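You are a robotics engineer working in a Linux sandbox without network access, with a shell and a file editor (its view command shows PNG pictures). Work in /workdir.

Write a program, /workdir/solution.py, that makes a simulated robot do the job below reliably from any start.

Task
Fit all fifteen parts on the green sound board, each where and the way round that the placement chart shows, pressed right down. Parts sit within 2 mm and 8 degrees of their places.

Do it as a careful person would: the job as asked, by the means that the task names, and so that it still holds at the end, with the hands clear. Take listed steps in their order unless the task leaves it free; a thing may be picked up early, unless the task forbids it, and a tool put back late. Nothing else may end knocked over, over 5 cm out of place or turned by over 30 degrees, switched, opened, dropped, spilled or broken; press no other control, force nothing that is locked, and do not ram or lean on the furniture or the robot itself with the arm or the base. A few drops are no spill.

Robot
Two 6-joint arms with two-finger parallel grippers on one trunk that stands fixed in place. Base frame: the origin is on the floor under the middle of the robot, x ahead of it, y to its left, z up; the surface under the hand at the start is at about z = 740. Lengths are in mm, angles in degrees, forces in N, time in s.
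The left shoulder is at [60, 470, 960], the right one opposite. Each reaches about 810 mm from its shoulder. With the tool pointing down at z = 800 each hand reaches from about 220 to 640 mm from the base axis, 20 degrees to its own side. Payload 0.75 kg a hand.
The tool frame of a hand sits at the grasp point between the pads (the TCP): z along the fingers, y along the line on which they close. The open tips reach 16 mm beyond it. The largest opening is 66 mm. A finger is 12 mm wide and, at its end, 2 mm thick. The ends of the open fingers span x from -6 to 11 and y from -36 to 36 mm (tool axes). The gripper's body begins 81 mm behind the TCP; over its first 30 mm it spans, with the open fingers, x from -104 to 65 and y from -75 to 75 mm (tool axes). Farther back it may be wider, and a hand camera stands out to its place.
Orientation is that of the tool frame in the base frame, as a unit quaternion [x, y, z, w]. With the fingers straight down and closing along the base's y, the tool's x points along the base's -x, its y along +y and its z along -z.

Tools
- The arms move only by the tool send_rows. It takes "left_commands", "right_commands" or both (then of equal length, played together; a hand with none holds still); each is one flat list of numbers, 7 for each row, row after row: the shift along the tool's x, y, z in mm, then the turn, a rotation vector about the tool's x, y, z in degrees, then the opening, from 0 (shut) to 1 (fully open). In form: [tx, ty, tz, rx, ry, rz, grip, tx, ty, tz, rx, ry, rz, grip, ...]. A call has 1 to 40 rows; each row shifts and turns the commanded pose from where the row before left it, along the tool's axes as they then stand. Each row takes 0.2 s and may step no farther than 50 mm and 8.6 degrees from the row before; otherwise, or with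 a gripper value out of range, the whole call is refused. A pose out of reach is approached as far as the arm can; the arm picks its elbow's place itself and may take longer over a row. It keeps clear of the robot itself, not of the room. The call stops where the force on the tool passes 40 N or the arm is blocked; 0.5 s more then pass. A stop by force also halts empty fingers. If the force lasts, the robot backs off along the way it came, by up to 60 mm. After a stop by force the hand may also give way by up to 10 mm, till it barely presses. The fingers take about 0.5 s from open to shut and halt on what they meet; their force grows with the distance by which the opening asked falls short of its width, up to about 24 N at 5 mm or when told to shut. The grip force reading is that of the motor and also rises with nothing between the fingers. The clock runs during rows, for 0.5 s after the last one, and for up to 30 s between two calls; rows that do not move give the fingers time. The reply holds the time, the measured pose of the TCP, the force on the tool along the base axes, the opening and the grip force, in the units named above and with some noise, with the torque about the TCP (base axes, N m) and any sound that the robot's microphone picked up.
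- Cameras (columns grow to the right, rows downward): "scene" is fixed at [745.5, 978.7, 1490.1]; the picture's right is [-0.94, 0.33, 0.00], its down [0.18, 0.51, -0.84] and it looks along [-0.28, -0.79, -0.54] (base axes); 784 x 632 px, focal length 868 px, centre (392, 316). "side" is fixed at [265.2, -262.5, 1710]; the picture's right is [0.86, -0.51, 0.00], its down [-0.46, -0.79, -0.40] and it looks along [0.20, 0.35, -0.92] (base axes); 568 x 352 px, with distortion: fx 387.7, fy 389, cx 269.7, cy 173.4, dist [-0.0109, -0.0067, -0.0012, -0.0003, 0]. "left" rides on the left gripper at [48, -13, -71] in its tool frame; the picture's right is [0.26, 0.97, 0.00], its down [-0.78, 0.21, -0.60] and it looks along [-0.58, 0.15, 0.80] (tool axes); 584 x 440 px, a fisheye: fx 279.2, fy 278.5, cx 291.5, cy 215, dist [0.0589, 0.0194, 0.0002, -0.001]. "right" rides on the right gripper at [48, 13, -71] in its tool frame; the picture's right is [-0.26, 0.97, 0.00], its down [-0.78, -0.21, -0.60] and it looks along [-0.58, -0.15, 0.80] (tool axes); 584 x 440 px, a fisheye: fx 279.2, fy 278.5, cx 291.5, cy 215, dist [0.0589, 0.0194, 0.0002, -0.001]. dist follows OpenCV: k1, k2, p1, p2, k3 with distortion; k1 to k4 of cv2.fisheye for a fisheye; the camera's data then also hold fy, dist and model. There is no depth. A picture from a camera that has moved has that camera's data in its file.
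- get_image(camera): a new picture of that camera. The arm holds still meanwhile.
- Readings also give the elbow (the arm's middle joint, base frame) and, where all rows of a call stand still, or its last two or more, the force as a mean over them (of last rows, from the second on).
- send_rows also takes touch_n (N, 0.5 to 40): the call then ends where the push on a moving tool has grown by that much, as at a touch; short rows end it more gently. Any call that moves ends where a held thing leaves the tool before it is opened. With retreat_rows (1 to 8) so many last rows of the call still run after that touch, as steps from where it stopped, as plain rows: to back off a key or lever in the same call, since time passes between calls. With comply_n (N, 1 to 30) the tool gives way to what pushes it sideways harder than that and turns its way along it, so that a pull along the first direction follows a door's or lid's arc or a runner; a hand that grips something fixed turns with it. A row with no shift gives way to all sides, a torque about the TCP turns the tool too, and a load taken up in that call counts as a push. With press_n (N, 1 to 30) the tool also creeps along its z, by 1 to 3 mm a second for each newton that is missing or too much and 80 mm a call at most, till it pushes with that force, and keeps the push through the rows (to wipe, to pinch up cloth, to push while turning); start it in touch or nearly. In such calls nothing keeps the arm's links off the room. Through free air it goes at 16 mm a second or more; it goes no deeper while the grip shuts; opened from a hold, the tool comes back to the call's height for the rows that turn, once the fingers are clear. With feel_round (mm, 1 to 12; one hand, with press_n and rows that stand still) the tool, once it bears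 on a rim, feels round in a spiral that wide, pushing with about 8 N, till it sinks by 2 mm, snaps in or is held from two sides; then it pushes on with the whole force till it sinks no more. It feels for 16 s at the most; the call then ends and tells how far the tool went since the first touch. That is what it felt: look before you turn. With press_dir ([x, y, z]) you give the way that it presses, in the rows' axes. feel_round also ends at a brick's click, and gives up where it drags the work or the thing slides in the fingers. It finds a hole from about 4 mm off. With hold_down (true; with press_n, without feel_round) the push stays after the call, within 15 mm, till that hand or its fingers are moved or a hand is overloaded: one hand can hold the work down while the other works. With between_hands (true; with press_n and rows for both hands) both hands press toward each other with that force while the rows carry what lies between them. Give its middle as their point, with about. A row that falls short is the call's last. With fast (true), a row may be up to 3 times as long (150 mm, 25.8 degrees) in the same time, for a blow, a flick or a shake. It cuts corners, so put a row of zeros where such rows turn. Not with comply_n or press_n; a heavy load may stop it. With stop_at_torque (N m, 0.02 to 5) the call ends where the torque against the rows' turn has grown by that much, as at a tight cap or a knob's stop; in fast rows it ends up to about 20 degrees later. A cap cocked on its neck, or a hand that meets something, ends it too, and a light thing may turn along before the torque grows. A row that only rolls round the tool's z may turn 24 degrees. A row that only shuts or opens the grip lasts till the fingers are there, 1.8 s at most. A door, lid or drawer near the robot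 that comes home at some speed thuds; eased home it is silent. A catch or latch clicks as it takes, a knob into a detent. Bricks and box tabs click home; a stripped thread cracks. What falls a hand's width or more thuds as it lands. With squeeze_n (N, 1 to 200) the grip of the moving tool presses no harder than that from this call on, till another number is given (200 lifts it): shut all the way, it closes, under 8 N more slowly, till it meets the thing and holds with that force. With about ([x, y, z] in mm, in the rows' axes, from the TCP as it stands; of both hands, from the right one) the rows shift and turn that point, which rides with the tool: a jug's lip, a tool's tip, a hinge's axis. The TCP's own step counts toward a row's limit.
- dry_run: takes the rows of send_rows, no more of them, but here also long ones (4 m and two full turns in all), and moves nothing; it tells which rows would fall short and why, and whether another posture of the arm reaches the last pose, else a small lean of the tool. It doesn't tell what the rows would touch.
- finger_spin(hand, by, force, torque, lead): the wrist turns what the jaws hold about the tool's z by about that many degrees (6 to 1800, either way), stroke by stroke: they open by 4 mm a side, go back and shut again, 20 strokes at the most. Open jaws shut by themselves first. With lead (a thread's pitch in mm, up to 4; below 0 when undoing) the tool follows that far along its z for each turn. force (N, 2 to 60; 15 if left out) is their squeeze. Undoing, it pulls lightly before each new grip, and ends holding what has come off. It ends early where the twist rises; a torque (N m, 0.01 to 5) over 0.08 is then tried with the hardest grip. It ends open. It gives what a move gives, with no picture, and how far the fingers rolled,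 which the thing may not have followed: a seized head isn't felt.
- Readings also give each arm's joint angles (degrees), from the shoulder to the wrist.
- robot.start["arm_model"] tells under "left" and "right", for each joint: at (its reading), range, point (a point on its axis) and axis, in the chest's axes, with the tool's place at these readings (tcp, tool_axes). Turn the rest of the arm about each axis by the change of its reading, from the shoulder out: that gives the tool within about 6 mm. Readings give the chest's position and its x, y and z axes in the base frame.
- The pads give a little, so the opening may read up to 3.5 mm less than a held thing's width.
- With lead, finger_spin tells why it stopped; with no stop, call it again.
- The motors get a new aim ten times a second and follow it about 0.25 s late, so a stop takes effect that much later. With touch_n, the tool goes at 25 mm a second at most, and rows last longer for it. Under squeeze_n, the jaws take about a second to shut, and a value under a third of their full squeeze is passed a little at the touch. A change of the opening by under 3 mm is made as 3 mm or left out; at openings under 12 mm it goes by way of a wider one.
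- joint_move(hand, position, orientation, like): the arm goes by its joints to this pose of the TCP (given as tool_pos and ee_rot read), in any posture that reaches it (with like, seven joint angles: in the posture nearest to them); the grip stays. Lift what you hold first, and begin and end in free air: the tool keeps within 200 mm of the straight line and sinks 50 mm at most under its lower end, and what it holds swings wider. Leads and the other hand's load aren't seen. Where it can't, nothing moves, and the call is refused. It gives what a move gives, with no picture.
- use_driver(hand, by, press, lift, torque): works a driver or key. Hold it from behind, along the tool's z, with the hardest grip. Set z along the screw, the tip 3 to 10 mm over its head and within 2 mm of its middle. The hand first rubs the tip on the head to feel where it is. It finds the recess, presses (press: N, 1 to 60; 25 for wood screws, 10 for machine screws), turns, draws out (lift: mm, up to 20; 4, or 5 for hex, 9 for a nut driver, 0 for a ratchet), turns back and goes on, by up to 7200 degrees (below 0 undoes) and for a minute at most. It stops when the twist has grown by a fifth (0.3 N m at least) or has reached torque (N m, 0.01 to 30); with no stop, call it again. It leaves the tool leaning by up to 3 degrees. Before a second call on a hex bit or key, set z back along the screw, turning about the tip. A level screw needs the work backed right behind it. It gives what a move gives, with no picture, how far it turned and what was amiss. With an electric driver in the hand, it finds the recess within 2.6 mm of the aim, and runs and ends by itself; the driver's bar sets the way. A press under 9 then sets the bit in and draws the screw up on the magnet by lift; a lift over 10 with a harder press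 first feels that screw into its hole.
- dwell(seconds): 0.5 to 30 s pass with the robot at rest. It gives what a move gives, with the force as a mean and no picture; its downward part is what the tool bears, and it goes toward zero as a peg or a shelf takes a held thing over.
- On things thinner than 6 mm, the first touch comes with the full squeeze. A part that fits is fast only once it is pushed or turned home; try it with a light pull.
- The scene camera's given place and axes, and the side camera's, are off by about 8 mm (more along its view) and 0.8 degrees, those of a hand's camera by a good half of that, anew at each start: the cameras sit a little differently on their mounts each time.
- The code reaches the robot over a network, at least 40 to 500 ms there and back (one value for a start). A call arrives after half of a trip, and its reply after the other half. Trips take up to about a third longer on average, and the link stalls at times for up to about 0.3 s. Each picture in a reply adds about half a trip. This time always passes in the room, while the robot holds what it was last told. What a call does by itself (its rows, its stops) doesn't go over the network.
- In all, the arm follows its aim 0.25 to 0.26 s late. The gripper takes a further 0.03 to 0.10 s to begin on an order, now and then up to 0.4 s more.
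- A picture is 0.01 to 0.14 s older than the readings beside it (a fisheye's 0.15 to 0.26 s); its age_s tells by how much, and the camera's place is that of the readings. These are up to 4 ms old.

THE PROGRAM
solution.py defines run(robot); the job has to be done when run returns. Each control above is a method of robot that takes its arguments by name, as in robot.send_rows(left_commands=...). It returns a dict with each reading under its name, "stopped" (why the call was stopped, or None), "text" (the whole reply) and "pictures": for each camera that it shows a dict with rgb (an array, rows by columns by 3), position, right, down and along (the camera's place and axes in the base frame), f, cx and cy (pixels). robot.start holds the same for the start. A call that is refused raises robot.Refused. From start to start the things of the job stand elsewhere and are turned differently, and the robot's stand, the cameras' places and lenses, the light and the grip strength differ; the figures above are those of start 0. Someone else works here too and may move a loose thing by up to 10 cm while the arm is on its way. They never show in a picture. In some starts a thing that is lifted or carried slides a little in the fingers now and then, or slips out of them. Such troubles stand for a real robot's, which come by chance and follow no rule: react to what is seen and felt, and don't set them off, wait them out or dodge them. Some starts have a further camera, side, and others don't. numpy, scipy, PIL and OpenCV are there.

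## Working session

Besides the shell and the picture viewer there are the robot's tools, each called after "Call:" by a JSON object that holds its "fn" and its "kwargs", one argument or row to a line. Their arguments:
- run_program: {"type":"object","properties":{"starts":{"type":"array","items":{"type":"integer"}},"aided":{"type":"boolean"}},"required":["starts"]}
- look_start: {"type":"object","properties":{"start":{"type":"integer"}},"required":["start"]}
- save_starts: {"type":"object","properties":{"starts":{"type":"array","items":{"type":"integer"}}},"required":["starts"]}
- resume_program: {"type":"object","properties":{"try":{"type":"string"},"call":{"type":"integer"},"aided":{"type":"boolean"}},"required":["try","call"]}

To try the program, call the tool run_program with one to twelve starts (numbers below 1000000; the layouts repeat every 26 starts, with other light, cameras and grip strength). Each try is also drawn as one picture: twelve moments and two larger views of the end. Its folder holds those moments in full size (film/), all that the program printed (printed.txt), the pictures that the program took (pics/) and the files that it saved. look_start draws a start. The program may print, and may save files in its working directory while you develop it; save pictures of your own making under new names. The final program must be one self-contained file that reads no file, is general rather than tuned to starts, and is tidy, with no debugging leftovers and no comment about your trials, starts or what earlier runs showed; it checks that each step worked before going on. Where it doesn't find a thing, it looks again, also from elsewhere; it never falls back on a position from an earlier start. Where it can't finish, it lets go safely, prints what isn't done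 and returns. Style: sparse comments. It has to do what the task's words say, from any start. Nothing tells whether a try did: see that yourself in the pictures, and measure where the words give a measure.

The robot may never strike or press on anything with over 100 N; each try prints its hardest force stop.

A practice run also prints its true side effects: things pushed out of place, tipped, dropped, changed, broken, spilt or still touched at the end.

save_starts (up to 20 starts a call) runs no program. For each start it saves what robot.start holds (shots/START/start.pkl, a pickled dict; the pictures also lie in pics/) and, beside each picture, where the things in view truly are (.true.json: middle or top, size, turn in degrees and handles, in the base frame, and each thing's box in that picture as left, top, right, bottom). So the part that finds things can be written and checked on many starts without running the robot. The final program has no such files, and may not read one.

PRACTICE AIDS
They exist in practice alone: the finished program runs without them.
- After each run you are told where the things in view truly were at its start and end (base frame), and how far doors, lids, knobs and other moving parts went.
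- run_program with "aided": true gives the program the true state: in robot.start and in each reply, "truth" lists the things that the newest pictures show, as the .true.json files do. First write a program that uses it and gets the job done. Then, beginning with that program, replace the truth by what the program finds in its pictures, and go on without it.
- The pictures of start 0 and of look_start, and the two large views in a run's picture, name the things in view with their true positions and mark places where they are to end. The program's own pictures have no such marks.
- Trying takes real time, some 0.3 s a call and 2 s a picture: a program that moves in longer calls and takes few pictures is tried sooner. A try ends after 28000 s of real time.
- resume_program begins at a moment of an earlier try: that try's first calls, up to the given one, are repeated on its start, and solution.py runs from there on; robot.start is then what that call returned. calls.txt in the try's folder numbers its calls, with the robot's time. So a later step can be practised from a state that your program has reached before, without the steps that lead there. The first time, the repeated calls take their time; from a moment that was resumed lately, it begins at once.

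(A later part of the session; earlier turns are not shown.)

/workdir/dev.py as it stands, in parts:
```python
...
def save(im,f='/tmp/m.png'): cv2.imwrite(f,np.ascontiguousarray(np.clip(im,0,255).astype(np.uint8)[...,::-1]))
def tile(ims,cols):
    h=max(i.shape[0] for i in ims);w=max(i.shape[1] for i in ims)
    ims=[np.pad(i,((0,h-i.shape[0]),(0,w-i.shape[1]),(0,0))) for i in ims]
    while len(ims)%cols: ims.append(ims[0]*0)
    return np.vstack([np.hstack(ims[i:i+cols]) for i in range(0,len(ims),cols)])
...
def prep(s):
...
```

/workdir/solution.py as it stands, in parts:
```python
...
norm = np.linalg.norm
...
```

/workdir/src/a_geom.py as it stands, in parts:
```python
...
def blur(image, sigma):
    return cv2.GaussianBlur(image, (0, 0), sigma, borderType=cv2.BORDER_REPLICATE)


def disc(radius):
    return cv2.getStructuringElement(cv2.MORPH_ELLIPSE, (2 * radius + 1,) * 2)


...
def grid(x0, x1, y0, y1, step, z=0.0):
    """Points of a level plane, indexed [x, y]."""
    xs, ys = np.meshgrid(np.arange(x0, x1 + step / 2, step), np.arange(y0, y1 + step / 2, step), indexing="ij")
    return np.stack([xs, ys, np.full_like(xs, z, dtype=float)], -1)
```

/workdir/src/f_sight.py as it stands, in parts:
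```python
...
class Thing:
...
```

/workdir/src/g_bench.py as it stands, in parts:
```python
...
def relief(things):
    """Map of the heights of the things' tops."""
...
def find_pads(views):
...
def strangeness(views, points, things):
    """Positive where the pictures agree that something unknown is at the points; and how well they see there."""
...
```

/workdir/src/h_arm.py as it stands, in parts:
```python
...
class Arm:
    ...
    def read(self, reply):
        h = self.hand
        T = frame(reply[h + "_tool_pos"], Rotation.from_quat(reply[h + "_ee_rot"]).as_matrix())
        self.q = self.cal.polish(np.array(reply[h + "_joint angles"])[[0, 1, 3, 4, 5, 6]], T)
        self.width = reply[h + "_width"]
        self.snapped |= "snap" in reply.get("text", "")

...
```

```bash
cd /workdir && cat src/h_arm.py src/i_plan.py
```

```text
# ---------------------------------------------------------------- an arm

class Setback(Exception):
    """A step did not work; the arm is where the step left it."""


class Arm:
    """Moves by joint angles, allowing for the joints' sag, play and give."""

    PLAY = np.array([.125, .85, .32, .1, .19, .13])
    SAG = np.array([0, -.45, .1, 0, 0, 0])
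    STIFFNESS = np.array([43, 265, 227, 30, 37, 10.0])
    REST = np.array([0, -10, 100, 0, 85, 0.0])

    def __init__(self, robot, hand):
        self.robot, self.hand, self.cal = robot, hand, Calibration(hand)
        self.opening, self.snapped = WIDEST, False
        self.read(robot.start)
        self.aim, self.slack = self.q.copy(), np.zeros(6)
        camera = fk(hand, self.q) @ nominal_mount(hand)
        self.camera_bias = np.array(robot.start["pictures"][hand]["position"]) - camera[:3, 3]

    def read(self, reply):
        h = self.hand
        T = frame(reply[h + "_tool_pos"], Rotation.from_quat(reply[h + "_ee_rot"]).as_matrix())
        self.q = self.cal.polish(np.array(reply[h + "_joint angles"])[[0, 1, 3, 4, 5, 6]], T)
        self.width = reply[h + "_width"]
        self.snapped |= "snap" in reply.get("text", "")

    @property
    def pose(self):
        return self.cal.tool(self.q)

    def rows_to(self, aim, pace):
        count = int(abs(aim - self.aim).max() / 12) + 1
        while True:
            poses = [fk(self.hand, q) for q in np.linspace(self.aim, aim, count + 1)]
            steps = [inverse(a) @ b for a, b in zip(poses, poses[1:])]
            rows = [np.r_[s[:3, 3], turn_of(s[:3, :3]), self.opening / WIDEST] for s in steps]
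            excess = max(max(norm(r[:3]) / pace, norm(r[3:6]) / 8.5) for r in rows)
            if excess <= 1:
                return rows
            count = int(count * excess) + 1

    def send(self, aims, pace=48, rest=0):
        rows = []
        for aim in aims:
            rows += self.rows_to(aim, pace)
            self.aim = aim
        rows += [np.r_[np.zeros(6), self.opening / WIDEST]] * rest
        for i in range(0, len(rows), 40):
            reply = self.robot.send_rows(**{self.hand + "_commands": np.ravel(rows[i:i + 40]).round(5).tolist()})
            self.read(reply)
            if reply["stopped"]:
                self.aim, self.slack = self.q.copy(), np.zeros(6)
                raise Setback(f"the {self.hand} arm stopped: {reply['stopped']}")

    def grip(self, opening):
        self.opening = min(opening, WIDEST)
        self.send([], rest=3)

    def follow(self, path, pace=48, rest=3):
        """Go through these joint angles, each joint led by as much as it trails now."""
        if leeway(np.array(path)).min() < -2:
            raise Setback(f"out of the {self.hand} arm's reach")
        aims, last, lead = [], self.q, self.aim - self.q - self.slack
        for q in path:
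            self.slack = np.where(abs(q - last) > .1, np.sign(q - last) * self.PLAY, self.slack)
            aims.append(q + lead + self.slack)
            last = q
        self.send(aims, pace, rest)
        if abs(self.q - last).max() < 2.5:
            self.aim = self.q + self.SAG + self.slack

    def straight(self, T, pace=12, rest=3):
        start = self.pose
        way = gap(T, start)
        shares = np.linspace(0, 1, int(norm(way[:3]) / 12) + 2)[1:]
        self.follow([self.cal.joints(nudged(start, way * share)) for share in shares], pace, rest)

    def glide(self, shift):
        """A small shift, ordered as a pure translation that also takes up the joints' play."""
        per_mm = np.linalg.solve(jacobian(self.hand, self.aim), np.eye(6)[:, :3])
        effect = self.cal.base[:3, :3] @ jacobian(self.hand, self.q + self.cal.zeros)[:3]
        order, before = np.zeros(3), self.q
        for _ in range(150):
            wound = self.slack + per_mm @ order
            miss = shift - effect @ (wound - np.clip(wound, -.9 * self.PLAY, .9 * self.PLAY)
                                     - self.slack + np.clip(self.slack, -.9 * self.PLAY, .9 * self.PLAY))
            if norm(miss) < .12:
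                break
            order += .5 * miss
        aim = ik(self.hand, shifted(fk(self.hand, self.aim), order))
        if np.isnan(aim).any():
            raise Setback(f"out of the {self.hand} arm's reach")
        self.slack = np.clip(self.slack + aim - self.aim, -self.PLAY, self.PLAY)
        self.send([aim], rest=2)
        return self.q - before

    def lower(self, point, target):
        """Bring a point of the tool down on the target in ever smaller steps; the height left when it stalls."""
        lost = 0
        for _ in range(14):
            miss = target - apply(self.pose, point)
            if miss[2] > -.35 or lost > 3.5:
                break
            drop = min(-miss[2], max(-.42 * miss[2], .9))
            self.glide(np.r_[.65 * miss[:2], -drop])
            lost = max(lost + drop - (target - apply(self.pose, point))[2] + miss[2], 0)
        return (apply(self.pose, point) - target)[2]

    def push(self, point, target, forces):
        """Push down with each force in turn while the point is kept over the target; yields how deep it is."""
        start, lead, aside = self.pose, self.aim - self.q, np.zeros(3)
        try:
            for force in forces:
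                here = apply(self.pose, point)
                aside = np.clip(aside + .55 * (target - here) * [1, 1, 0], -5, 5)
                q = self.cal.joints(shifted(start, np.r_[target[:2], here[2]] + aside - apply(start, point)))
                if np.isnan(q).any():
                    raise Setback(f"out of the {self.hand} arm's reach")
                give = np.degrees(np.degrees(jacobian(self.hand, q)[2]) / 1000 * -force / self.STIFFNESS)
                self.send([np.minimum(q + lead + give, HIGH)], rest=2)
                yield (target - apply(self.pose, point))[2]
        finally:
            if abs(self.aim - self.q).max() > 0:
                self.send([self.q + lead], rest=1)

    def look(self):
        view = View(self.robot.get_image(camera=self.hand)["pictures"][self.hand])
        read = shifted(view.T, -self.camera_bias) @ inverse(nominal_mount(self.hand))
        self.q = self.cal.polish(self.q, read)
        view.T, view.free = self.pose @ self.cal.mount, clear_pixels(view, self.cal.mount, self.width)
        return view


# ---------------------------------------------------------------- planning

TIP = np.array([2, 0, 16.0])
HOVER = 45.0
REGRASP = 2.0


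def gripper_points():
    """Points on the shut gripper, how they move with the opening, and the room that each wants beneath it."""
    points, depths = [], [-75, -48, -20, 0, 16]
    for z in (16, 13, 10, 6, 2, -3, -8, -14, -20, -27, -34, -41, -48, -57, -66, -75):
        low, high, inner, outer = (np.interp(z, depths, row) for row in (
            [-31, -29, -19, -11, -3.5], [29, 28, 16, 11.5, 7.5], [6, 5, 3, 1, 0], [26, 26, 19, 9, 1.5]))
        ring = [(x, outer) for x in np.linspace(low, high, int((high - low) / 7) + 2)]
        ring += [(x, y) for x in (low, high) for y in np.linspace(inner, outer, int(outer / 8) + 2)[:-1]]
        points += [(x, side * y, z, side / 2) for x, y in ring for side in (-1, 1)]
    for xs, ys, zs in (((-21, 21), np.linspace(-77, 77, 14), (-102, -74)), ((43, 65), (-26, -13, 0, 13, 26), (-95, -72)),
                       ((-104, -80, -60), (-24, -12, 0, 12, 24), (-95,)), ((-116,), (-24, -12, 0, 12, 24), (-105, -143)),
                       ((-45, 45), (-30, -10, 10, 30), (-130, -165, -200))):
        points += [(x, y, z, 0) for x, y, z in itertools.product(xs, ys, zs)]
    points = np.array(points, np.float32)
    return points[:, :3], points[:, 3:] * Y.astype(np.float32), np.interp(points[:, 2], [-60, 10], [5, 1])


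class Space:
    """Tells where a gripper has room, coming from straight above."""

    POINTS, SPREAD, BENEATH = gripper_points()
    # Spare opening, room to the sides, and the cost of making do with them.
    FITS = ((7, 4, 0), (5, 2, .35), (3.5, 1, 1))

    def __init__(self, heights):
        self.heights, self.grown = heights, {}

    def room(self, poses, openings, side):
        """The least height of each gripper over what lies within side of it."""
        if side not in self.grown:
            self.grown[side] = cv2.dilate(self.heights, disc(side))
        poses, openings = poses.astype(np.float32), np.broadcast_to(openings, len(poses)).astype(np.float32)
        least = np.empty(len(poses))
        for i in range(0, len(poses), 500):
            T, opening = poses[i:i + 500], openings[i:i + 500, None, None]
            points = (self.POINTS + opening * self.SPREAD) @ T[:, :3, :3].swapaxes(1, 2) + T[:, None, :3, 3]
            least[i:i + 500] = (points[..., 2] - self.BENEATH - self.grown[side][cells(points)]).min(1)
        return least

    def costs(self, arms, poses, widths):
        """For each arm and pose the cost of gripping or letting go there, and for each pose the opening."""
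        keys = np.round(np.c_[poses[:, :3, 1:3].reshape(-1, 6) * 40, poses[:, :3, 3] * 2, widths] + .123)
        _, first, back = np.unique(keys @ np.sqrt(np.arange(2, 12) + np.pi), return_index=True, return_inverse=True)
        poses, widths, raised = poses[first], widths[first], poses[first]
        raised[:, 2, 3] += HOVER
        free = np.array([np.minimum(leeway(arm.cal.joints(poses)), leeway(arm.cal.joints(raised))) for arm in arms])
        tight, openings = np.full(len(poses), np.inf), np.zeros(len(poses))
        left = np.flatnonzero((free > .8).any(0) & (poses[:, 2, 2] < -.5))
        for spare, side, cost in self.FITS:
            opening = np.maximum(widths[left] + spare, 12.5)
            fits = self.room(poses[left], opening, side) >= 0
            tight[left[fits]], openings[left[fits]] = cost, opening[fits]
            left = left[~fits]
        return (np.where(free > .8, np.maximum(1 - free / 12, 0) ** 2 * 1.3, np.inf) + tight)[:, back], openings[back]

    def open_spots(self, middle):
        """Free places on the mat, near the given one, to set a part down."""
        points = grid(290, 500, -420, 320, 10, TABLE)
        clear = cv2.distanceTransform((self.heights < TABLE + 1).astype(np.uint8), cv2.DIST_L2, 5)[cells(points)]
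        merit = np.where(clear > 32, np.minimum(clear, 75) - .16 * norm(points - middle, axis=-1), -np.inf)
        spots = []
        while len(spots) < 5 and merit.max() > -np.inf:
            spots.append(points[np.unravel_index(merit.argmax(), merit.shape)])
            merit[norm(points - spots[-1], axis=-1) < 55] = -np.inf
        return spots


@functools.lru_cache(16)
def grasps(kind, offset):
    """Tool frames in the part's frame, and for each the width held, a cost, and its azimuth."""
    shape, found = PARTS[kind], []
    tall = shape.high[2]
    for azimuth in range(offset, 360, 15 if kind in ROUND else 90):
        up, width = lying(kind, azimuth)[2], np.ptp(shape.hull @ rz(azimuth)[:, 1])
        table = (up, (shape.hull @ up).min() + 1.35)
        for lean, camera_up in itertools.product((22, 30, 38, 45, 52, 60, 72, 90, 110, 128, 135, 142), (0, 1)):
            R = leaning(azimuth, lean, camera_up)
            usual = max(tall / 2 + 3 * R[2, 2], 5.5)
            for height in [usual] + [tall - 9] * int(lean < 65 and tall - 9 > usual + 2):
                def deepest(normal, floor):
                    return (height * normal[2] - 5.5 * abs(normal @ R[:, 0]) - floor) / max(-normal @ R[:, 2], .01)
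                standing = min(6, deepest(Z, 2) if lean < 90 else deepest(-Z, 1.35 - tall))
                depths = [min(standing, deepest(*table))]
                for depth in depths + [standing] * int(standing > depths[0] + 1.5):
                    cost = .08 * max(3 - depth, 0) + .02 * (height - usual) + .25 * (lean < 60 and not camera_up)
                    if depth > -3.6:
                        found.append((frame(height * Z + depth * R[:, 2] - R @ TIP, R), width, cost, azimuth))
    return [np.array(column) for column in zip(*found)]


def loose_grasps(part):
    """Like grasps, but askew, end to end or tilted: good only for moving a lying part into the open."""
    hull, middle = apply(part.T, part.shape.hull), apply(part.T, Z * part.shape.high[2] / 2)
    round_, found = part.kind in ROUND, []
    for skew, lean, camera_up in itertools.product(range(0, 360, 15), (0, 14, 28, 40, 50), (0, 1)):
        azimuth, off = heading(part.T[:3, 2]) + skew, abs(wrap(2 * skew)) / 2
        if round_ and 30 < off < 75:
            continue
        for tilt in (0, -12, 12, -24, 24) if round_ and off <= 15 else (0, -10, 10):
            R = turn(tilt * rz(azimuth)[:, 0]) @ leaning(azimuth, lean, camera_up)
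            across = (hull - middle) @ R[:, 1]
            width, centre = np.ptp(across), middle + R[:, 1] * (across.max() + across.min()) / 2
            droop = 5.5 * abs(R[2, 0]) + (width / 2 + 4) * abs(R[2, 1])
            deep = min((centre[2] - droop - hull[:, 2].min() - 1.35) / -R[2, 2], 5)
            shallow = 1 if round_ or off > 45 else (centre[2] - 5.5 * abs(R[2, 0]) - hull[:, 2].max() + 7) / -R[2, 2]
            for depth, shift in itertools.product({deep, min(deep, shallow, 1)}, (0, -4, 4, 8)[:3 + (np.ptp(hull @ rz(azimuth)[:, 0]) > 27)]):
                if depth > (-.5 if round_ and off < 45 else -9):
                    tip = centre + depth * R[:, 2] + shift * rz(azimuth)[:, 0]
                    cost = min(off, 90 - off) / 25 + .6 * (off > 45) + abs(tilt) / (50 if round_ else 14)
                    found.append((inverse(part.T) @ frame(tip - R @ TIP, R), width,
                                  cost + abs(shift) / 8 + .08 * max(3 - depth, 0)))
    return [np.array(column) for column in zip(*found)]


Step = collections.namedtuple("Step", "cost arm grasp opening goal release last")


class Route:
    """The cheapest way to seat a part, with stops on the mat to take it anew where needed."""

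    def __init__(self, arms, space, part, seat):
        self.arms, self.space, self.part = arms, space, part
        roll = int(heading(-part.T[2, :3]) + 360.5) % 15 if part.kind in ROUND else 0
        self.frames, self.widths, self.fees, self.azimuths = grasps(part.kind, roll)
        pick, self.openings = space.costs(arms, part.T @ self.frames, self.widths)
        self.pick = pick + self.fees + 2 * abs((part.T @ self.frames)[:, 2, 1])
        self.seats = np.array([seat] + [seat @ frame(R=rz(180))] * (part.kind in EITHER_WAY))
        self.spots = space.open_spots([370, seat[1, 3] / 3, TABLE])

    def first_step(self):
        """None when there is no way."""
        steps = [self.cheapest(self.pick, self.frames, self.openings, self.seats, self.widths, 0, True)]
        if steps[0].cost > REGRASP and self.spots:
            poses, values = self.stops()
            steps += [self.by_way_of(poses[:, :, r], values[..., r], self.pick, self.frames, self.openings, self.widths)
                      for r in range(poses.shape[2]) if np.isfinite(values[..., r]).any()]
            if self.pick.min() > .7 and abs(self.part.T[2, 2]) < .7:
                r = (poses[0, 0, :, 2, :3] @ self.part.T[2, :3]).argmax()
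                frames, widths, fees = loose_grasps(self.part)
                pick, openings = self.space.costs(self.arms, self.part.T @ frames, widths)
                steps.append(self.by_way_of(poses[:, :, r], values[..., r], pick + fees + .3, frames, openings, widths, .45))
        best = min(steps, key=lambda step: step.cost)
        return best if np.isfinite(best.cost) else None

    def cheapest(self, pick, frames, openings, goals, widths, onward, last):
        tools = goals[:, None] @ frames
        put, releases = self.space.costs(self.arms, tools.reshape(-1, 4, 4), np.tile(widths, len(goals)))
        total = pick[:, None] + put.reshape(-1, *tools.shape[:2]) + np.reshape(onward, (-1, 1))
        a, k, g = np.unravel_index(total.argmin(), total.shape)
        return Step(total.min(), self.arms[a], frames[g], openings[g], goals[k], releases[k * len(frames) + g], last)

    def by_way_of(self, poses, values, pick, frames, openings, widths, tilt=.02):
        tools = poses[0, 0] @ frames
        suited = np.flatnonzero(np.isfinite(pick).any(0) & (tools[:, 2, 2] < -.55) & (abs(tools[:, 2, 1]) < tilt))
        g = suited[np.argsort(pick[:, suited].min(0))[:16]]
        if not len(g):
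            return Step(np.inf, *[None] * 6)
        return self.cheapest(pick[:, g], frames[g], openings[g], poses.reshape(-1, 4, 4), widths[g], values + REGRASP, False)

    def stops(self):
        """Poses on the mat by spot, yaw and rest, and what it costs to seat the part from each."""
        kind, frames, arms = self.part.kind, self.frames, self.arms
        rests = [lying(kind, roll) for roll in np.unique(self.azimuths)] + [rx(180)] * (kind != "voice module")
        rests = np.array([resting(kind, R, 0 * Z).T for R in rests])
        tools = rests[:, None] @ frames
        rest, grasp = np.nonzero((tools[..., 2, 2] < -.55) & (abs(tools[..., 2, 1]) < .02))
        poses = np.array([[frame(spot, rz(yaw)) for yaw in range(0, 360, 15)] for spot in self.spots])[:, :, None] @ rests
        tools = poses[:, :, rest] @ frames[grasp]
        hold = self.space.costs(arms, tools.reshape(-1, 4, 4), np.tile(self.widths[grasp], len(self.spots) * 24))[0]
        hold = hold.reshape(len(arms), *tools.shape[:3])
        onward = np.min([self.space.costs(arms, T @ frames, self.widths)[0] for T in self.seats], 0)
        for _ in range(3):
            taken = (hold + self.fees[grasp] + onward[:, None, None, grasp]).min(0)
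            values = np.stack([taken[..., rest == r].min(-1, initial=np.inf) for r in range(len(rests))], -1)
            # A part seldom lands just as meant, so its neighbours in yaw count too.
            values = .7 * values + .15 * sum(np.minimum(np.roll(values, k, 1), values + 2) for k in (-1, 1))
            values += .03 * np.arange(len(self.spots))[:, None, None]
            np.minimum.at(onward.T, grasp, (hold + values[..., rest] + REGRASP).min((1, 2)).T)
        return poses, values
```

```bash
cd /workdir && cat x4.py dev.py t_id.py t_surv.py t_plan.py
```

```text
import pickle
def reach_ok(q, m=4):
    return q is not None and (q > LOW + m).all() and (q < HIGH - m).all() and q[4] > 15 and q[2] > 18
def aim_camera(arm, target, az, lean, up, dist, pixel):
    R = leaning(az, lean, up); M = arm.cal.mount
    d = R @ M[:3, :3] @ np.r_[pixel, 1]; d /= norm(d)
    return frame(target - d * dist - R @ M[:3, 3], R), d
def hop(arm, q, rest=4):
    path = [q]
    low = min(arm.cal.tool(k)[2, 3] for k in np.linspace(arm.q, q, 12))
    if abs(q - arm.q).max() > 35 or low < min(arm.pose[2, 3], arm.cal.tool(q)[2, 3]) - 5:
        a, b = arm.q.copy(), q.copy(); a[1] -= 12; b[1] -= 12; path = [a, b, q]
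    arm.follow(path, rest=rest)
def run(robot):
    np.set_printoptions(precision=2, suppress=True, linewidth=200)
    board = max((spot_board(View(d)) for d in robot.start["pictures"].values()), key=lambda b: b[0])[1]
    board = frame(board[:3, 3])
    arms = {h: Arm(robot, h) for h in SIDE}
    log = dict(views=[], settle=[], truth={})
    for a in arms.values(): a.follow([a.REST])
    rng = np.random.default_rng(0)
    def note(tag, v, arm):
        log['views'].append((tag, dict(v.__dict__)))
    first = True
    for h in ('right', 'left') if board[1, 3] < 0 else ('left', 'right'):
        arm = arms[h]; cands = []
        radial = heading(board[:3, 3] - shoulder(h))
        for k in range(6000):
            up = k % 2; dist = rng.uniform(150, 330)
            T, d = aim_camera(arm, board[:3, 3], radial + rng.uniform(-70, 70), rng.uniform(10, 60), up, dist, [0, -.45 + .3 * up])
            q = ik(h, T)
            if reach_ok(q) and T[2, 3] > 835 and T[0, 3] < board[0, 3] + 60 and d[2] < -.5: cands.append((dist / (-d[2]) ** .5, up, q))
        chosen = []
        for up in (0, 1):
            c = sorted([x for x in cands if x[1] == up], key=lambda x: x[0]); c = c[:max(30, len(c) // 3)]
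            Q = np.array([x[2] for x in c]); pick = [Q[0]]
            while len(pick) < 4: pick.append(Q[np.min([norm((Q - p) * [2, 1, 1, 1, 2, 1], axis=1) for p in pick], 0).argmax()])
            chosen += sorted(pick, key=lambda q: q[5]); print(h, up, len(c), c[0][0], c[-1][0])
        seen = []
        for q in chosen:
            hop(arm, q); v = arm.look(); note('cal', v, arm)
            got = find_holes(v.at(inverse(board) @ v.T))
            print(h, q.round(), got and len(got[1]))
            if got:
                if first:
                    B = v.T @ inverse(got[0].T); board = frame(np.r_[B[:2, 3], BOARD_TOP]); first = False
                arm.cal.sightings.append((v.q, got[0].T)); arm.cal.fit(board)
        print(h, board[:3, 3], arm.cal.x, abs(arm.cal.misses(board)).max(0))
        hop(arm, arm.REST)
    log['board'] = board; log['cal'] = {h: (a.cal.x, a.cal.sightings) for h, a in arms.items()}
    R, L = arms['right'], arms['left']
    T = frame([430, -20, 900], leaning(60, 35, 0)); hop(R, R.cal.joints(T))
    h = 'right'
    d = R.pose[:3, :3].T @ [.3, .4, -.866]
    for name, row in (('none', [0] * 6), ('roll.3', [0, 0, 0, 0, 0, .3]), ('roll1', [0, 0, 0, 0, 0, 1]), ('z1', [0, 0, 1, 0, 0, 0]), ('y1', [0, 1, 0, 0, 0, 0]), ('y.3', [0, .3, 0, 0, 0, 0]), ('y3', [0, 3, 0, 0, 0, 0]), ('none', [0] * 6)):
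        E = []
        for k in range(9):
            P = R.pose
            R.read(robot.send_rows(right_commands=row + [1] + [0, 0, 0, 0, 0, 0, 1] * 2)); E.append(gap(R.pose, P))
        print(name, np.mean(E[2:], 0)[:3], np.std(E[2:], 0))
    R.aim = R.q + R.SAG
    T = frame([430, -20, 900], leaning(45, 25, 0)); hop(R, R.cal.joints(T))
    target = T[:3, 3] - T[:3, 2] * 40
    best = None
    for k in range(4000):
        V, d = aim_camera(L, target, rng.uniform(-110, 0), rng.uniform(10, 90), k % 2, 230, [0, -.25]); q = L.cal.joints(V)
        if reach_ok(q) and V[2, 3] > 800:
            c = abs(d @ T[:3, 2]) + abs(d @ T[:3, 0])
            if best is None or c < best[0]: best = (c, q)
    print(best); hop(L, best[1])
    q0 = R.q.copy()
    for roll, opening in ((0, 66), (0, 0), (90, 66), (90, 20), (90, 0), (150, 0), (-90, 20), (-45, 20)):
        q = q0.copy(); q[5] += roll; R.opening = opening; R.follow([q], rest=5)
        v = L.look(); v.other = R.pose; v.other_width = R.width; note('grip', v, L)
        if roll == 90: note('own', R.look(), R)
    pickle.dump(log, open('log.pkl', 'wb'))
import pickle,time,sys,glob,json,os
for _f in sorted(glob.glob('/workdir/src/[a-y]_*.py')): exec(compile(open(_f).read(),_f,'exec'))
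np.set_printoptions(precision=2,suppress=True,linewidth=200)
def loadview(f):
    d=json.load(open(f[:-4]+'.json'));d['rgb']=cv2.imread(f)[...,::-1].copy();return View(d)
def save(im,f='/tmp/m.png'): cv2.imwrite(f,np.ascontiguousarray(np.clip(im,0,255).astype(np.uint8)[...,::-1]))
def tile(ims,cols):
    h=max(i.shape[0] for i in ims);w=max(i.shape[1] for i in ims)
    ims=[np.pad(i,((0,h-i.shape[0]),(0,w-i.shape[1]),(0,0))) for i in ims]
    while len(ims)%cols: ims.append(ims[0]*0)
    return np.vstack([np.hstack(ims[i:i+cols]) for i in range(0,len(ims),cols)])
def truths(s):
    th={}
    for f in sorted(glob.glob(f'/workdir/shots/{s}/pics/*.true.json')):
        for t in json.load(open(f))['things']: th[(t['name'],tuple(t['centre']))]=t
    return list(th.values())
def calview(s,h,d):
    x,bias=pickle.load(open('/workdir/calx.pkl','rb'))[s,h];C=Calibration(h);C.set(x);v=View(d)
    q=ik(h,shifted(v.T,-bias)@inverse(nominal_mount(h)))
    if q is None:return None
    return v.at(C.tool(q)@C.mount)
def zoom(v,p,r=24,n=260,up=Z):
    d=np.array(p,float)-v.T[:3,3];d/=norm(d);a=np.cross(d,up);a/=norm(a);b=np.cross(d,a)
    g=np.linspace(-r,r,n);P=np.array(p)+g[None,:,None]*a+g[:,None,None]*b
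    uv=v.project(P).astype(np.float32);return cv2.remap(v.rgb,uv[...,0],uv[...,1],cv2.INTER_CUBIC)
BOARDS={s:(522,-20) for s in range(26)}
for _s in (1,4,6,7,11,17,19,20,24):BOARDS[_s]=(522,-120)
BOARDS.update({5:(572,-70),9:(572,-120),14:(572,-20),22:(522,-220)})
KIND={'amplifier module':'amplifier','audio transformer':'transformer','buzzer':'buzzer','choke coil':'choke','film capacitor':'film cap','large capacitor':'large cap','power jack':'jack','relay':'relay','small capacitor':'small cap','terminal block':'terminal','voice module':'voice module','volume control':'volume'}
def plot(series,w=260,h=260,title=''):
    im=np.full((h,w,3),255,np.uint8);al=np.vstack([np.c_[x,y] for x,y in series]);lo,hi=al.min(0),al.max(0);hi=hi+1e-9
    cols=[(200,0,0),(0,140,0),(0,0,220),(200,120,0),(150,0,150),(0,150,150),(0,0,0)]
    for k,(x,y) in enumerate(series):
        p=((np.c_[x,y]-lo)/(hi-lo)*[w-20,-(h-40)]+[10,h-20]).astype(np.int32)
        cv2.polylines(im,[p],False,cols[k%7],1,cv2.LINE_AA)
        for a in p: cv2.circle(im,tuple(map(int,a)),2,cols[k%7],-1)
    cv2.putText(im,f'{title} x {lo[0]:.2f}..{hi[0]:.2f} y {lo[1]:.2f}..{hi[1]:.2f}',(2,12),0,.35,(0,0,0),1);return im
def loadlog(p):
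    L=pickle.load(open(f'/workdir/runs/{p}/log.pkl','rb'));out=[]
    for tag,d in L['views']:
        v=View.__new__(View);v.__dict__.update(d);out.append((tag,v))
    return L,out
def overlay(view,thing,things=(),n=200,r=None,others=()):
    r=r or thing.shape.radius+2;p=thing.centre
    d=p-view.T[:3,3];d/=norm(d);a=np.cross(d,[.02,0,1]);a/=norm(a);b=np.cross(d,a)
    g=np.linspace(-r,r,n);P=p+g[None,:,None]*a+g[:,None,None]*b
    uv=view.project(P).astype(np.float32);im=cv2.remap(view.rgb,uv[...,0],uv[...,1],cv2.INTER_CUBIC)
    im=(np.clip(im*view.gains*1.1,0,255)/255)**.8*255
    for t,col in [(thing,(255,0,255))]+[(o,(255,255,0)) for o in others]:
        f=t.shape.cast(t.T,view.T[:3,3],P-view.T[:3,3])[1]
        e=(f!=np.roll(f,1,0))|(f!=np.roll(f,1,1));e&=(np.indices(f.shape).sum(0)%4<2);im[e]=col
    return im.astype(np.uint8)
def rest_pose(shape,R,p,z=TABLE):
    c=np.vstack([np.array(list(itertools.product(*zip(q['low'],q['high'])))) for q in shape.pieces])@R.T
    m=R@shape.middle;return frame([p[0]-m[0],p[1]-m[1],z-c[:,2].min()],R)

def prep(s):
    L,V=loadlog(f'020_start{s}')
    for tag,v in V:
        if tag=='fixed': continue
        C=Calibration(v.hand);C.set(L['cal'][v.hand][0]);v.free=np.pad(np.ones(np.subtract(v.rgb.shape[:2],8),np.uint8),4);v.free=clear_pixels(v,C.mount,v.width)
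    off=L['board'][:3,3]-np.r_[BOARDS[s],754]
    L['parts']=[(KIND[t['name']],np.array(t['centre'])+off,t) for t in L['truth'] if t['name'] in KIND]
    return L,V
exec(open('/workdir/dev.py').read())
def face(t):
    u=t.T[2,:3];return f'tilt {np.degrees(np.arccos(u[2])):.0f} roll {heading(-u):.0f} yaw {heading(t.T[:3,2] if abs(u[2])<.8 else t.T[:3,0]):.0f}'
for s in map(int,sys.argv[1:]):
    L,V=prep(s);vs=[v for tag,v in V if tag=='survey']
    things=[Thing('holder',HOLDER,L['board'])]+find_pads(vs);H=relief(things)
    for k,p,t in L['parts']:
        vs=[v for tag,v in V if tag==(t['name'],tuple(t['centre']))]
        if len(vs)<2: continue
        place=p+[3,-2,0];h=H[cells(grid(-4,4,-4,4,4)+place)];levels=[l for l in (740,752,754) if (abs(h-l)<1).any()]
        edge=np.ptp(H[cells(grid(-20,20,-20,20,4)+place)])>5;t0=time.time();f=rough_fits(place,levels,edge,vs,things,list(PARTS));t1=time.time()
        if f[0][0]<0: continue
        c=[x[1] for x in f[:5] if x[0]>.7*f[0][0]]
        b,sc,lead,r=recognise(c,edge,vs,things)
        if b.kind!=k or norm(b.centre-p)>1.8 or (lead<500 and k!='buzzer') or k in ('amplifier','jack'): print(s,k,t['tilt'],t['yaw'],len(vs),'|',b.kind if b.kind!=k else '=',int(sc),int(lead),(b.centre-p).round(1),face(b),'| vs',r.kind if r.kind!=k else '=',face(r),round(t1-t0,1),round(time.time()-t1,1))
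exec(open('/workdir/dev.py').read())
ims=[]
for s in (13,22,9,4):
    t0=time.time();L,V=prep(s);vs=[v for tag,v in V if tag=='survey'];t1=time.time()
    pads=find_pads(vs);t2=time.time()
    things=[Thing('holder',HOLDER,L['board'])]+pads
    H=relief(things);pts=grid(*AREA,2);pts[...,2]=H[::2,::2]+6
    odd,w=strangeness(vs,pts,things);t3=time.time()
    print(s,[(p.centre-L['board'][:3,3],round(heading(p.T[:3,0]),1)) for p in pads],t1-t0,t2-t1,t3-t2)
    im=np.dstack([(odd>0)*155+(odd+6)*11]*3);im[w<.2]=(0,0,90);im=im.astype(np.uint8).copy()
    for k,p,t in L['parts']:
        cv2.circle(im,(int((p[1]-AREA[2])/2),int((p[0]-AREA[0])/2)),11,(255,0,0),1)
        if s in (13,22):
            t0=time.time();g=guesses(p+[3,-2,0],nearest(vs,p,20)[:2],things,list(PARTS));b=g[0][1]
            print('  ',k,t['tilt'],'|',b.kind,int(g[0][0]),b.centre-p,round(np.degrees(np.arccos(b.T[2,2]))),[(x[1].kind,int(x[0])) for x in g if x[1].kind!=b.kind][:1],round(time.time()-t0,1))
    ims.append(im[::-1,::-1])
save(tile(ims,2))
exec(open('/workdir/dev.py').read())
class FA:
    def __init__(s,h): s.hand=h;s.cal=Calibration(h)
arms=[FA('left'),FA('right')]
ORDER=sys.argv[1].split(',')
def layout(s):
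    b=np.r_[BOARDS[s],754.];B=frame(b)
    fixed=[Thing('holder',HOLDER,B)]+[Thing('pad',PAD,frame([b[0],b[1]+d,740])) for d in (190,-190)]
    H=relief(fixed);parts=[]
    for t in truths(s):
        if t['name'] not in KIND: continue
        k=KIND[t['name']];p=np.array(t['centre']);sh=PARTS[k]
        if t['tilt']<45: R=rz(t['yaw']+90);T=frame(p-R@sh.middle,R)
        else:
            roll=90 if k in ROUND or k=='jack' else 180 if k in('terminal','amplifier') else 0
            hd=t['yaw']+(180 if roll==90 else -90)
            if t['tilt']>108:
                hd=max((hd,hd+180),key=lambda a:H[cells(p-rz(a)@X*11)]);R=rz(hd)@ry(t['tilt']-90)@lying(k,roll);T=frame(p-R@sh.middle,R)
            else:
                R=rz(hd)@lying(k,roll);T=frame(p-R@sh.middle,R);T[2,3]=resting(k,R,np.r_[p[:2],740]).T[2,3]
        parts.append(Thing(k,sh,T))
    P=grid(*AREA,1);d=np.minimum(P[...,0]-b[0]-145,215-abs(P[...,1]-b[1]));O=np.where(d>0,765+2.2*d,740)
    d=np.minimum(P[...,1]-b[1]-385,95-abs(P[...,0]-b[0]));O=np.maximum(O,np.where(d>0,np.minimum(765+2.2*d,850),740))
    return B,fixed,parts,O.astype(np.float32)
def plan(space,p,seat): return Route(arms,space,p,seat).first_step()
for s in map(int,sys.argv[2:]):
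    B,fixed,parts,O=layout(s);todo=list(ORDER);out=[];t0=time.time();steps=0
    seats={n:Thing(k,PARTS[k],B@frame([x,y,0])) for n,(k,x,y) in SLOTS.items()}
    def pl(p,name,extra=()): return plan(Space(np.maximum(O,relief(fixed+[q for q in parts if q is not p]+list(extra)))),p,seats[name].T)
    def regret(name):
        r=0
        for p in parts:
            if p.kind==SLOTS[name][0]:
                a,b=pl(p,name),pl(p,name,[t for n,t in seats.items() if n!=name])
                if a: r=max(r,min(b.cost-a.cost,6) if b else 6)
        return r
    todo.sort(key=lambda n:-int(regret(n)/.8));t1=time.time()
    while todo:
        for name in todo:
            opts=[(st,p) for p in parts if p.kind==SLOTS[name][0] for st in [pl(p,name)] if st]
            if opts: break
        else: break
        st,p=min(opts,key=lambda o:o[0].cost);txt=f'{name}:{st.cost:.1f}'
        for n in range(6):
            T=p.T@st.grasp;txt+=st.arm.hand[0] if abs(st.grasp[2,1])<.01 and abs(T[2,1])<.02 else st.arm.hand[0].upper();steps+=1;p.T=st.goal
            if st.last: break
            st=pl(p,name)
            if not st: txt+='!!';break
        parts.remove(p);fixed.append(p);todo.remove(name)
        if n>0 and (txt!=txt[:3]+txt[3:].lower() or n>2 or not st) or st.cost>1.2: out.append(txt)
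    print(s,'LEFT' if todo else 'ok',[(n,[(p.centre-B[:3,3]).round().tolist() for p in parts if p.kind==SLOTS[n][0]]) for n in todo] or '',steps,f'{t1-t0:.0f}+{time.time()-t1:.0f}s',' '.join(out),flush=True)
```

```bash
cd /workdir && export OMP_NUM_THREADS=1 && sed -i "s/        if tag=='fixed': continue/        v.slack=.6\n        if tag=='fixed': continue/" dev.py && (time python t_id.py 13 22) 2>&1 | tail -20
cat > t_surv.py <<'E'
exec(open('/workdir/dev.py').read())
ims=[]
for s in (13,22,9,4):
    L,V=prep(s);vs=[v for tag,v in V if tag=='survey']
    things=[Thing('holder',HOLDER,L['board'])]+find_pads(vs)
    H=relief(things);pts=grid(*AREA,2);pts[...,2]=H[::2,::2]+6
    odd,w=strangeness(vs,pts,things)
    mask=((odd>0)|(w<.2)).astype(np.uint8)
    big=cv2.morphologyEx(cv2.morphologyEx(mask,cv2.MORPH_CLOSE,disc(2)),cv2.MORPH_OPEN,disc(9))
    mass=blur((mask&(1-cv2.dilate(big,disc(2)))).astype(np.float32),3)
    im=np.dstack([(odd>0)*155+(odd+6)*11]*3);im[w<.2]=(0,0,90);im[big>0,1]*=.6;im=im.astype(np.uint8).copy()
    for k,p,t in L['parts']:
        cv2.circle(im,(int((p[1]-AREA[2])/2),int((p[0]-AREA[0])/2)),11,(255,0,0),1)
    out=[]
    while mass.max()>.15:
        i,j=np.unravel_index(mass.argmax(),mass.shape);m=mass[i,j];mass[norm(pts-pts[i,j],axis=-1)<20]=0
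        k,p,t=min(L['parts'],key=lambda x:norm((x[1]-pts[i,j])[:2]));d=norm((p-pts[i,j])[:2])
        out.append(f'{k[:5]}:{m:.2f}/{d:.0f}' if d<14 else f'{m:.2f}')
        cv2.circle(im,(int(j),int(i)),2,(0,255,0),-1)
    print(s,len(vs),' '.join(out))
    ims.append(im[::-1,::-1])
save(tile(ims,2))
E
python t_surv.py
```

```text
13 jack 116 155.0 2 | = 6804 1425 [-1.  -0.5  1.4] tilt 115 roll 90 yaw 155 | vs = tilt 25 roll 90 yaw 65 2.8 2.8
13 choke 90 -108.0 2 | = 12153 14 [0.4 0.1 0.7] tilt 91 roll -90 yaw 72 | vs = tilt 91 roll -169 yaw 73 1.2 2.8
13 amplifier 105 -145.0 2 | = 22424 2295 [-0.4  0.8 -0.2] tilt 107 roll 179 yaw 125 | vs = tilt 93 roll 0 yaw 130 1.2 4.7
22 jack 90 144.0 2 | = 11356 721 [0.6 0.5 1.3] tilt 92 roll 90 yaw -36 | vs buzzer tilt 88 roll -172 yaw -40 1.3 5.0
22 amplifier 105 83.0 2 | = 23428 359 [ 0.   0.2 -0.6] tilt 107 roll 180 yaw -6 | vs = tilt 98 roll 0 yaw -7 1.4 5.7

real	2m42.343s
user	2m40.286s
sys	0m1.900s
13 10 ampli:0.96/4 trans:0.92/4 film :0.92/3 large:0.89/3 relay:0.89/5 volum:0.87/2 choke:0.80/3 small:0.78/3 small:0.77/3 jack:0.76/4 termi:0.73/2 termi:0.67/2 buzze:0.65/3 0.63 large:0.59/5 0.56 0.54 0.53 0.44 0.44 voice:0.33/7 0.32 0.31 0.31 0.31 0.30 0.30 0.27 0.24 0.23 0.20 jack:0.19/13 0.19 0.19 0.18 0.18 0.17 0.17 0.16 0.16 0.15
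22 8 0.97 ampli:0.96/3 0.96 trans:0.93/2 large:0.91/4 large:0.90/1 film :0.90/3 small:0.90/1 0.89 relay:0.89/2 volum:0.89/2 0.87 choke:0.81/4 termi:0.80/2 small:0.78/2 termi:0.77/3 jack:0.74/2 0.68 buzze:0.62/2 0.60 0.55 0.52 0.51 0.44 0.41 0.39 0.37 0.34 0.33 0.30 0.29 0.28 0.27 0.26 0.26 0.26 0.25 0.25 0.24 0.23 0.20 0.20 0.19 0.19 0.17 0.17 0.16 0.16 0.15
9 7 ampli:0.96/4 large:0.95/2 trans:0.95/6 film :0.93/4 relay:0.89/5 small:0.87/2 small:0.82/2 termi:0.82/3 choke:0.78/2 volum:0.78/5 termi:0.73/3 0.65 buzze:0.63/4 0.57 0.43 0.43 0.40 0.36 voice:0.35/2 0.34 0.31 0.31 0.30 0.30 0.27 jack:0.27/7 0.26 0.26 0.24 0.23 0.23 0.23 0.22 0.21 0.20 0.19 0.18 0.17 0.17 0.17 0.16 0.16 0.16 0.16 0.16 0.16 0.15 0.15
4 10 ampli:0.96/4 trans:0.93/2 film :0.91/3 large:0.90/4 large:0.88/4 small:0.86/0 relay:0.84/3 0.82 0.80 volum:0.79/3 small:0.78/1 choke:0.78/2 termi:0.76/4 0.76 0.74 0.73 termi:0.72/2 jack:0.72/3 0.68 0.68 0.66 0.64 0.61 buzze:0.61/1 0.58 0.50 0.44 0.43 0.41 0.38 0.34 0.32 0.32 0.32 0.31 0.30 0.29 0.28 0.28 0.28 0.27 0.26 0.26 0.25 0.25 0.25 0.24 0.23 0.23 0.23 0.21 0.21 0.21 0.21 0.20 0.20 0.19 0.19 0.19 0.18 jack:0.18/11 0.18 0.17 0.16 0.16 0.15
```

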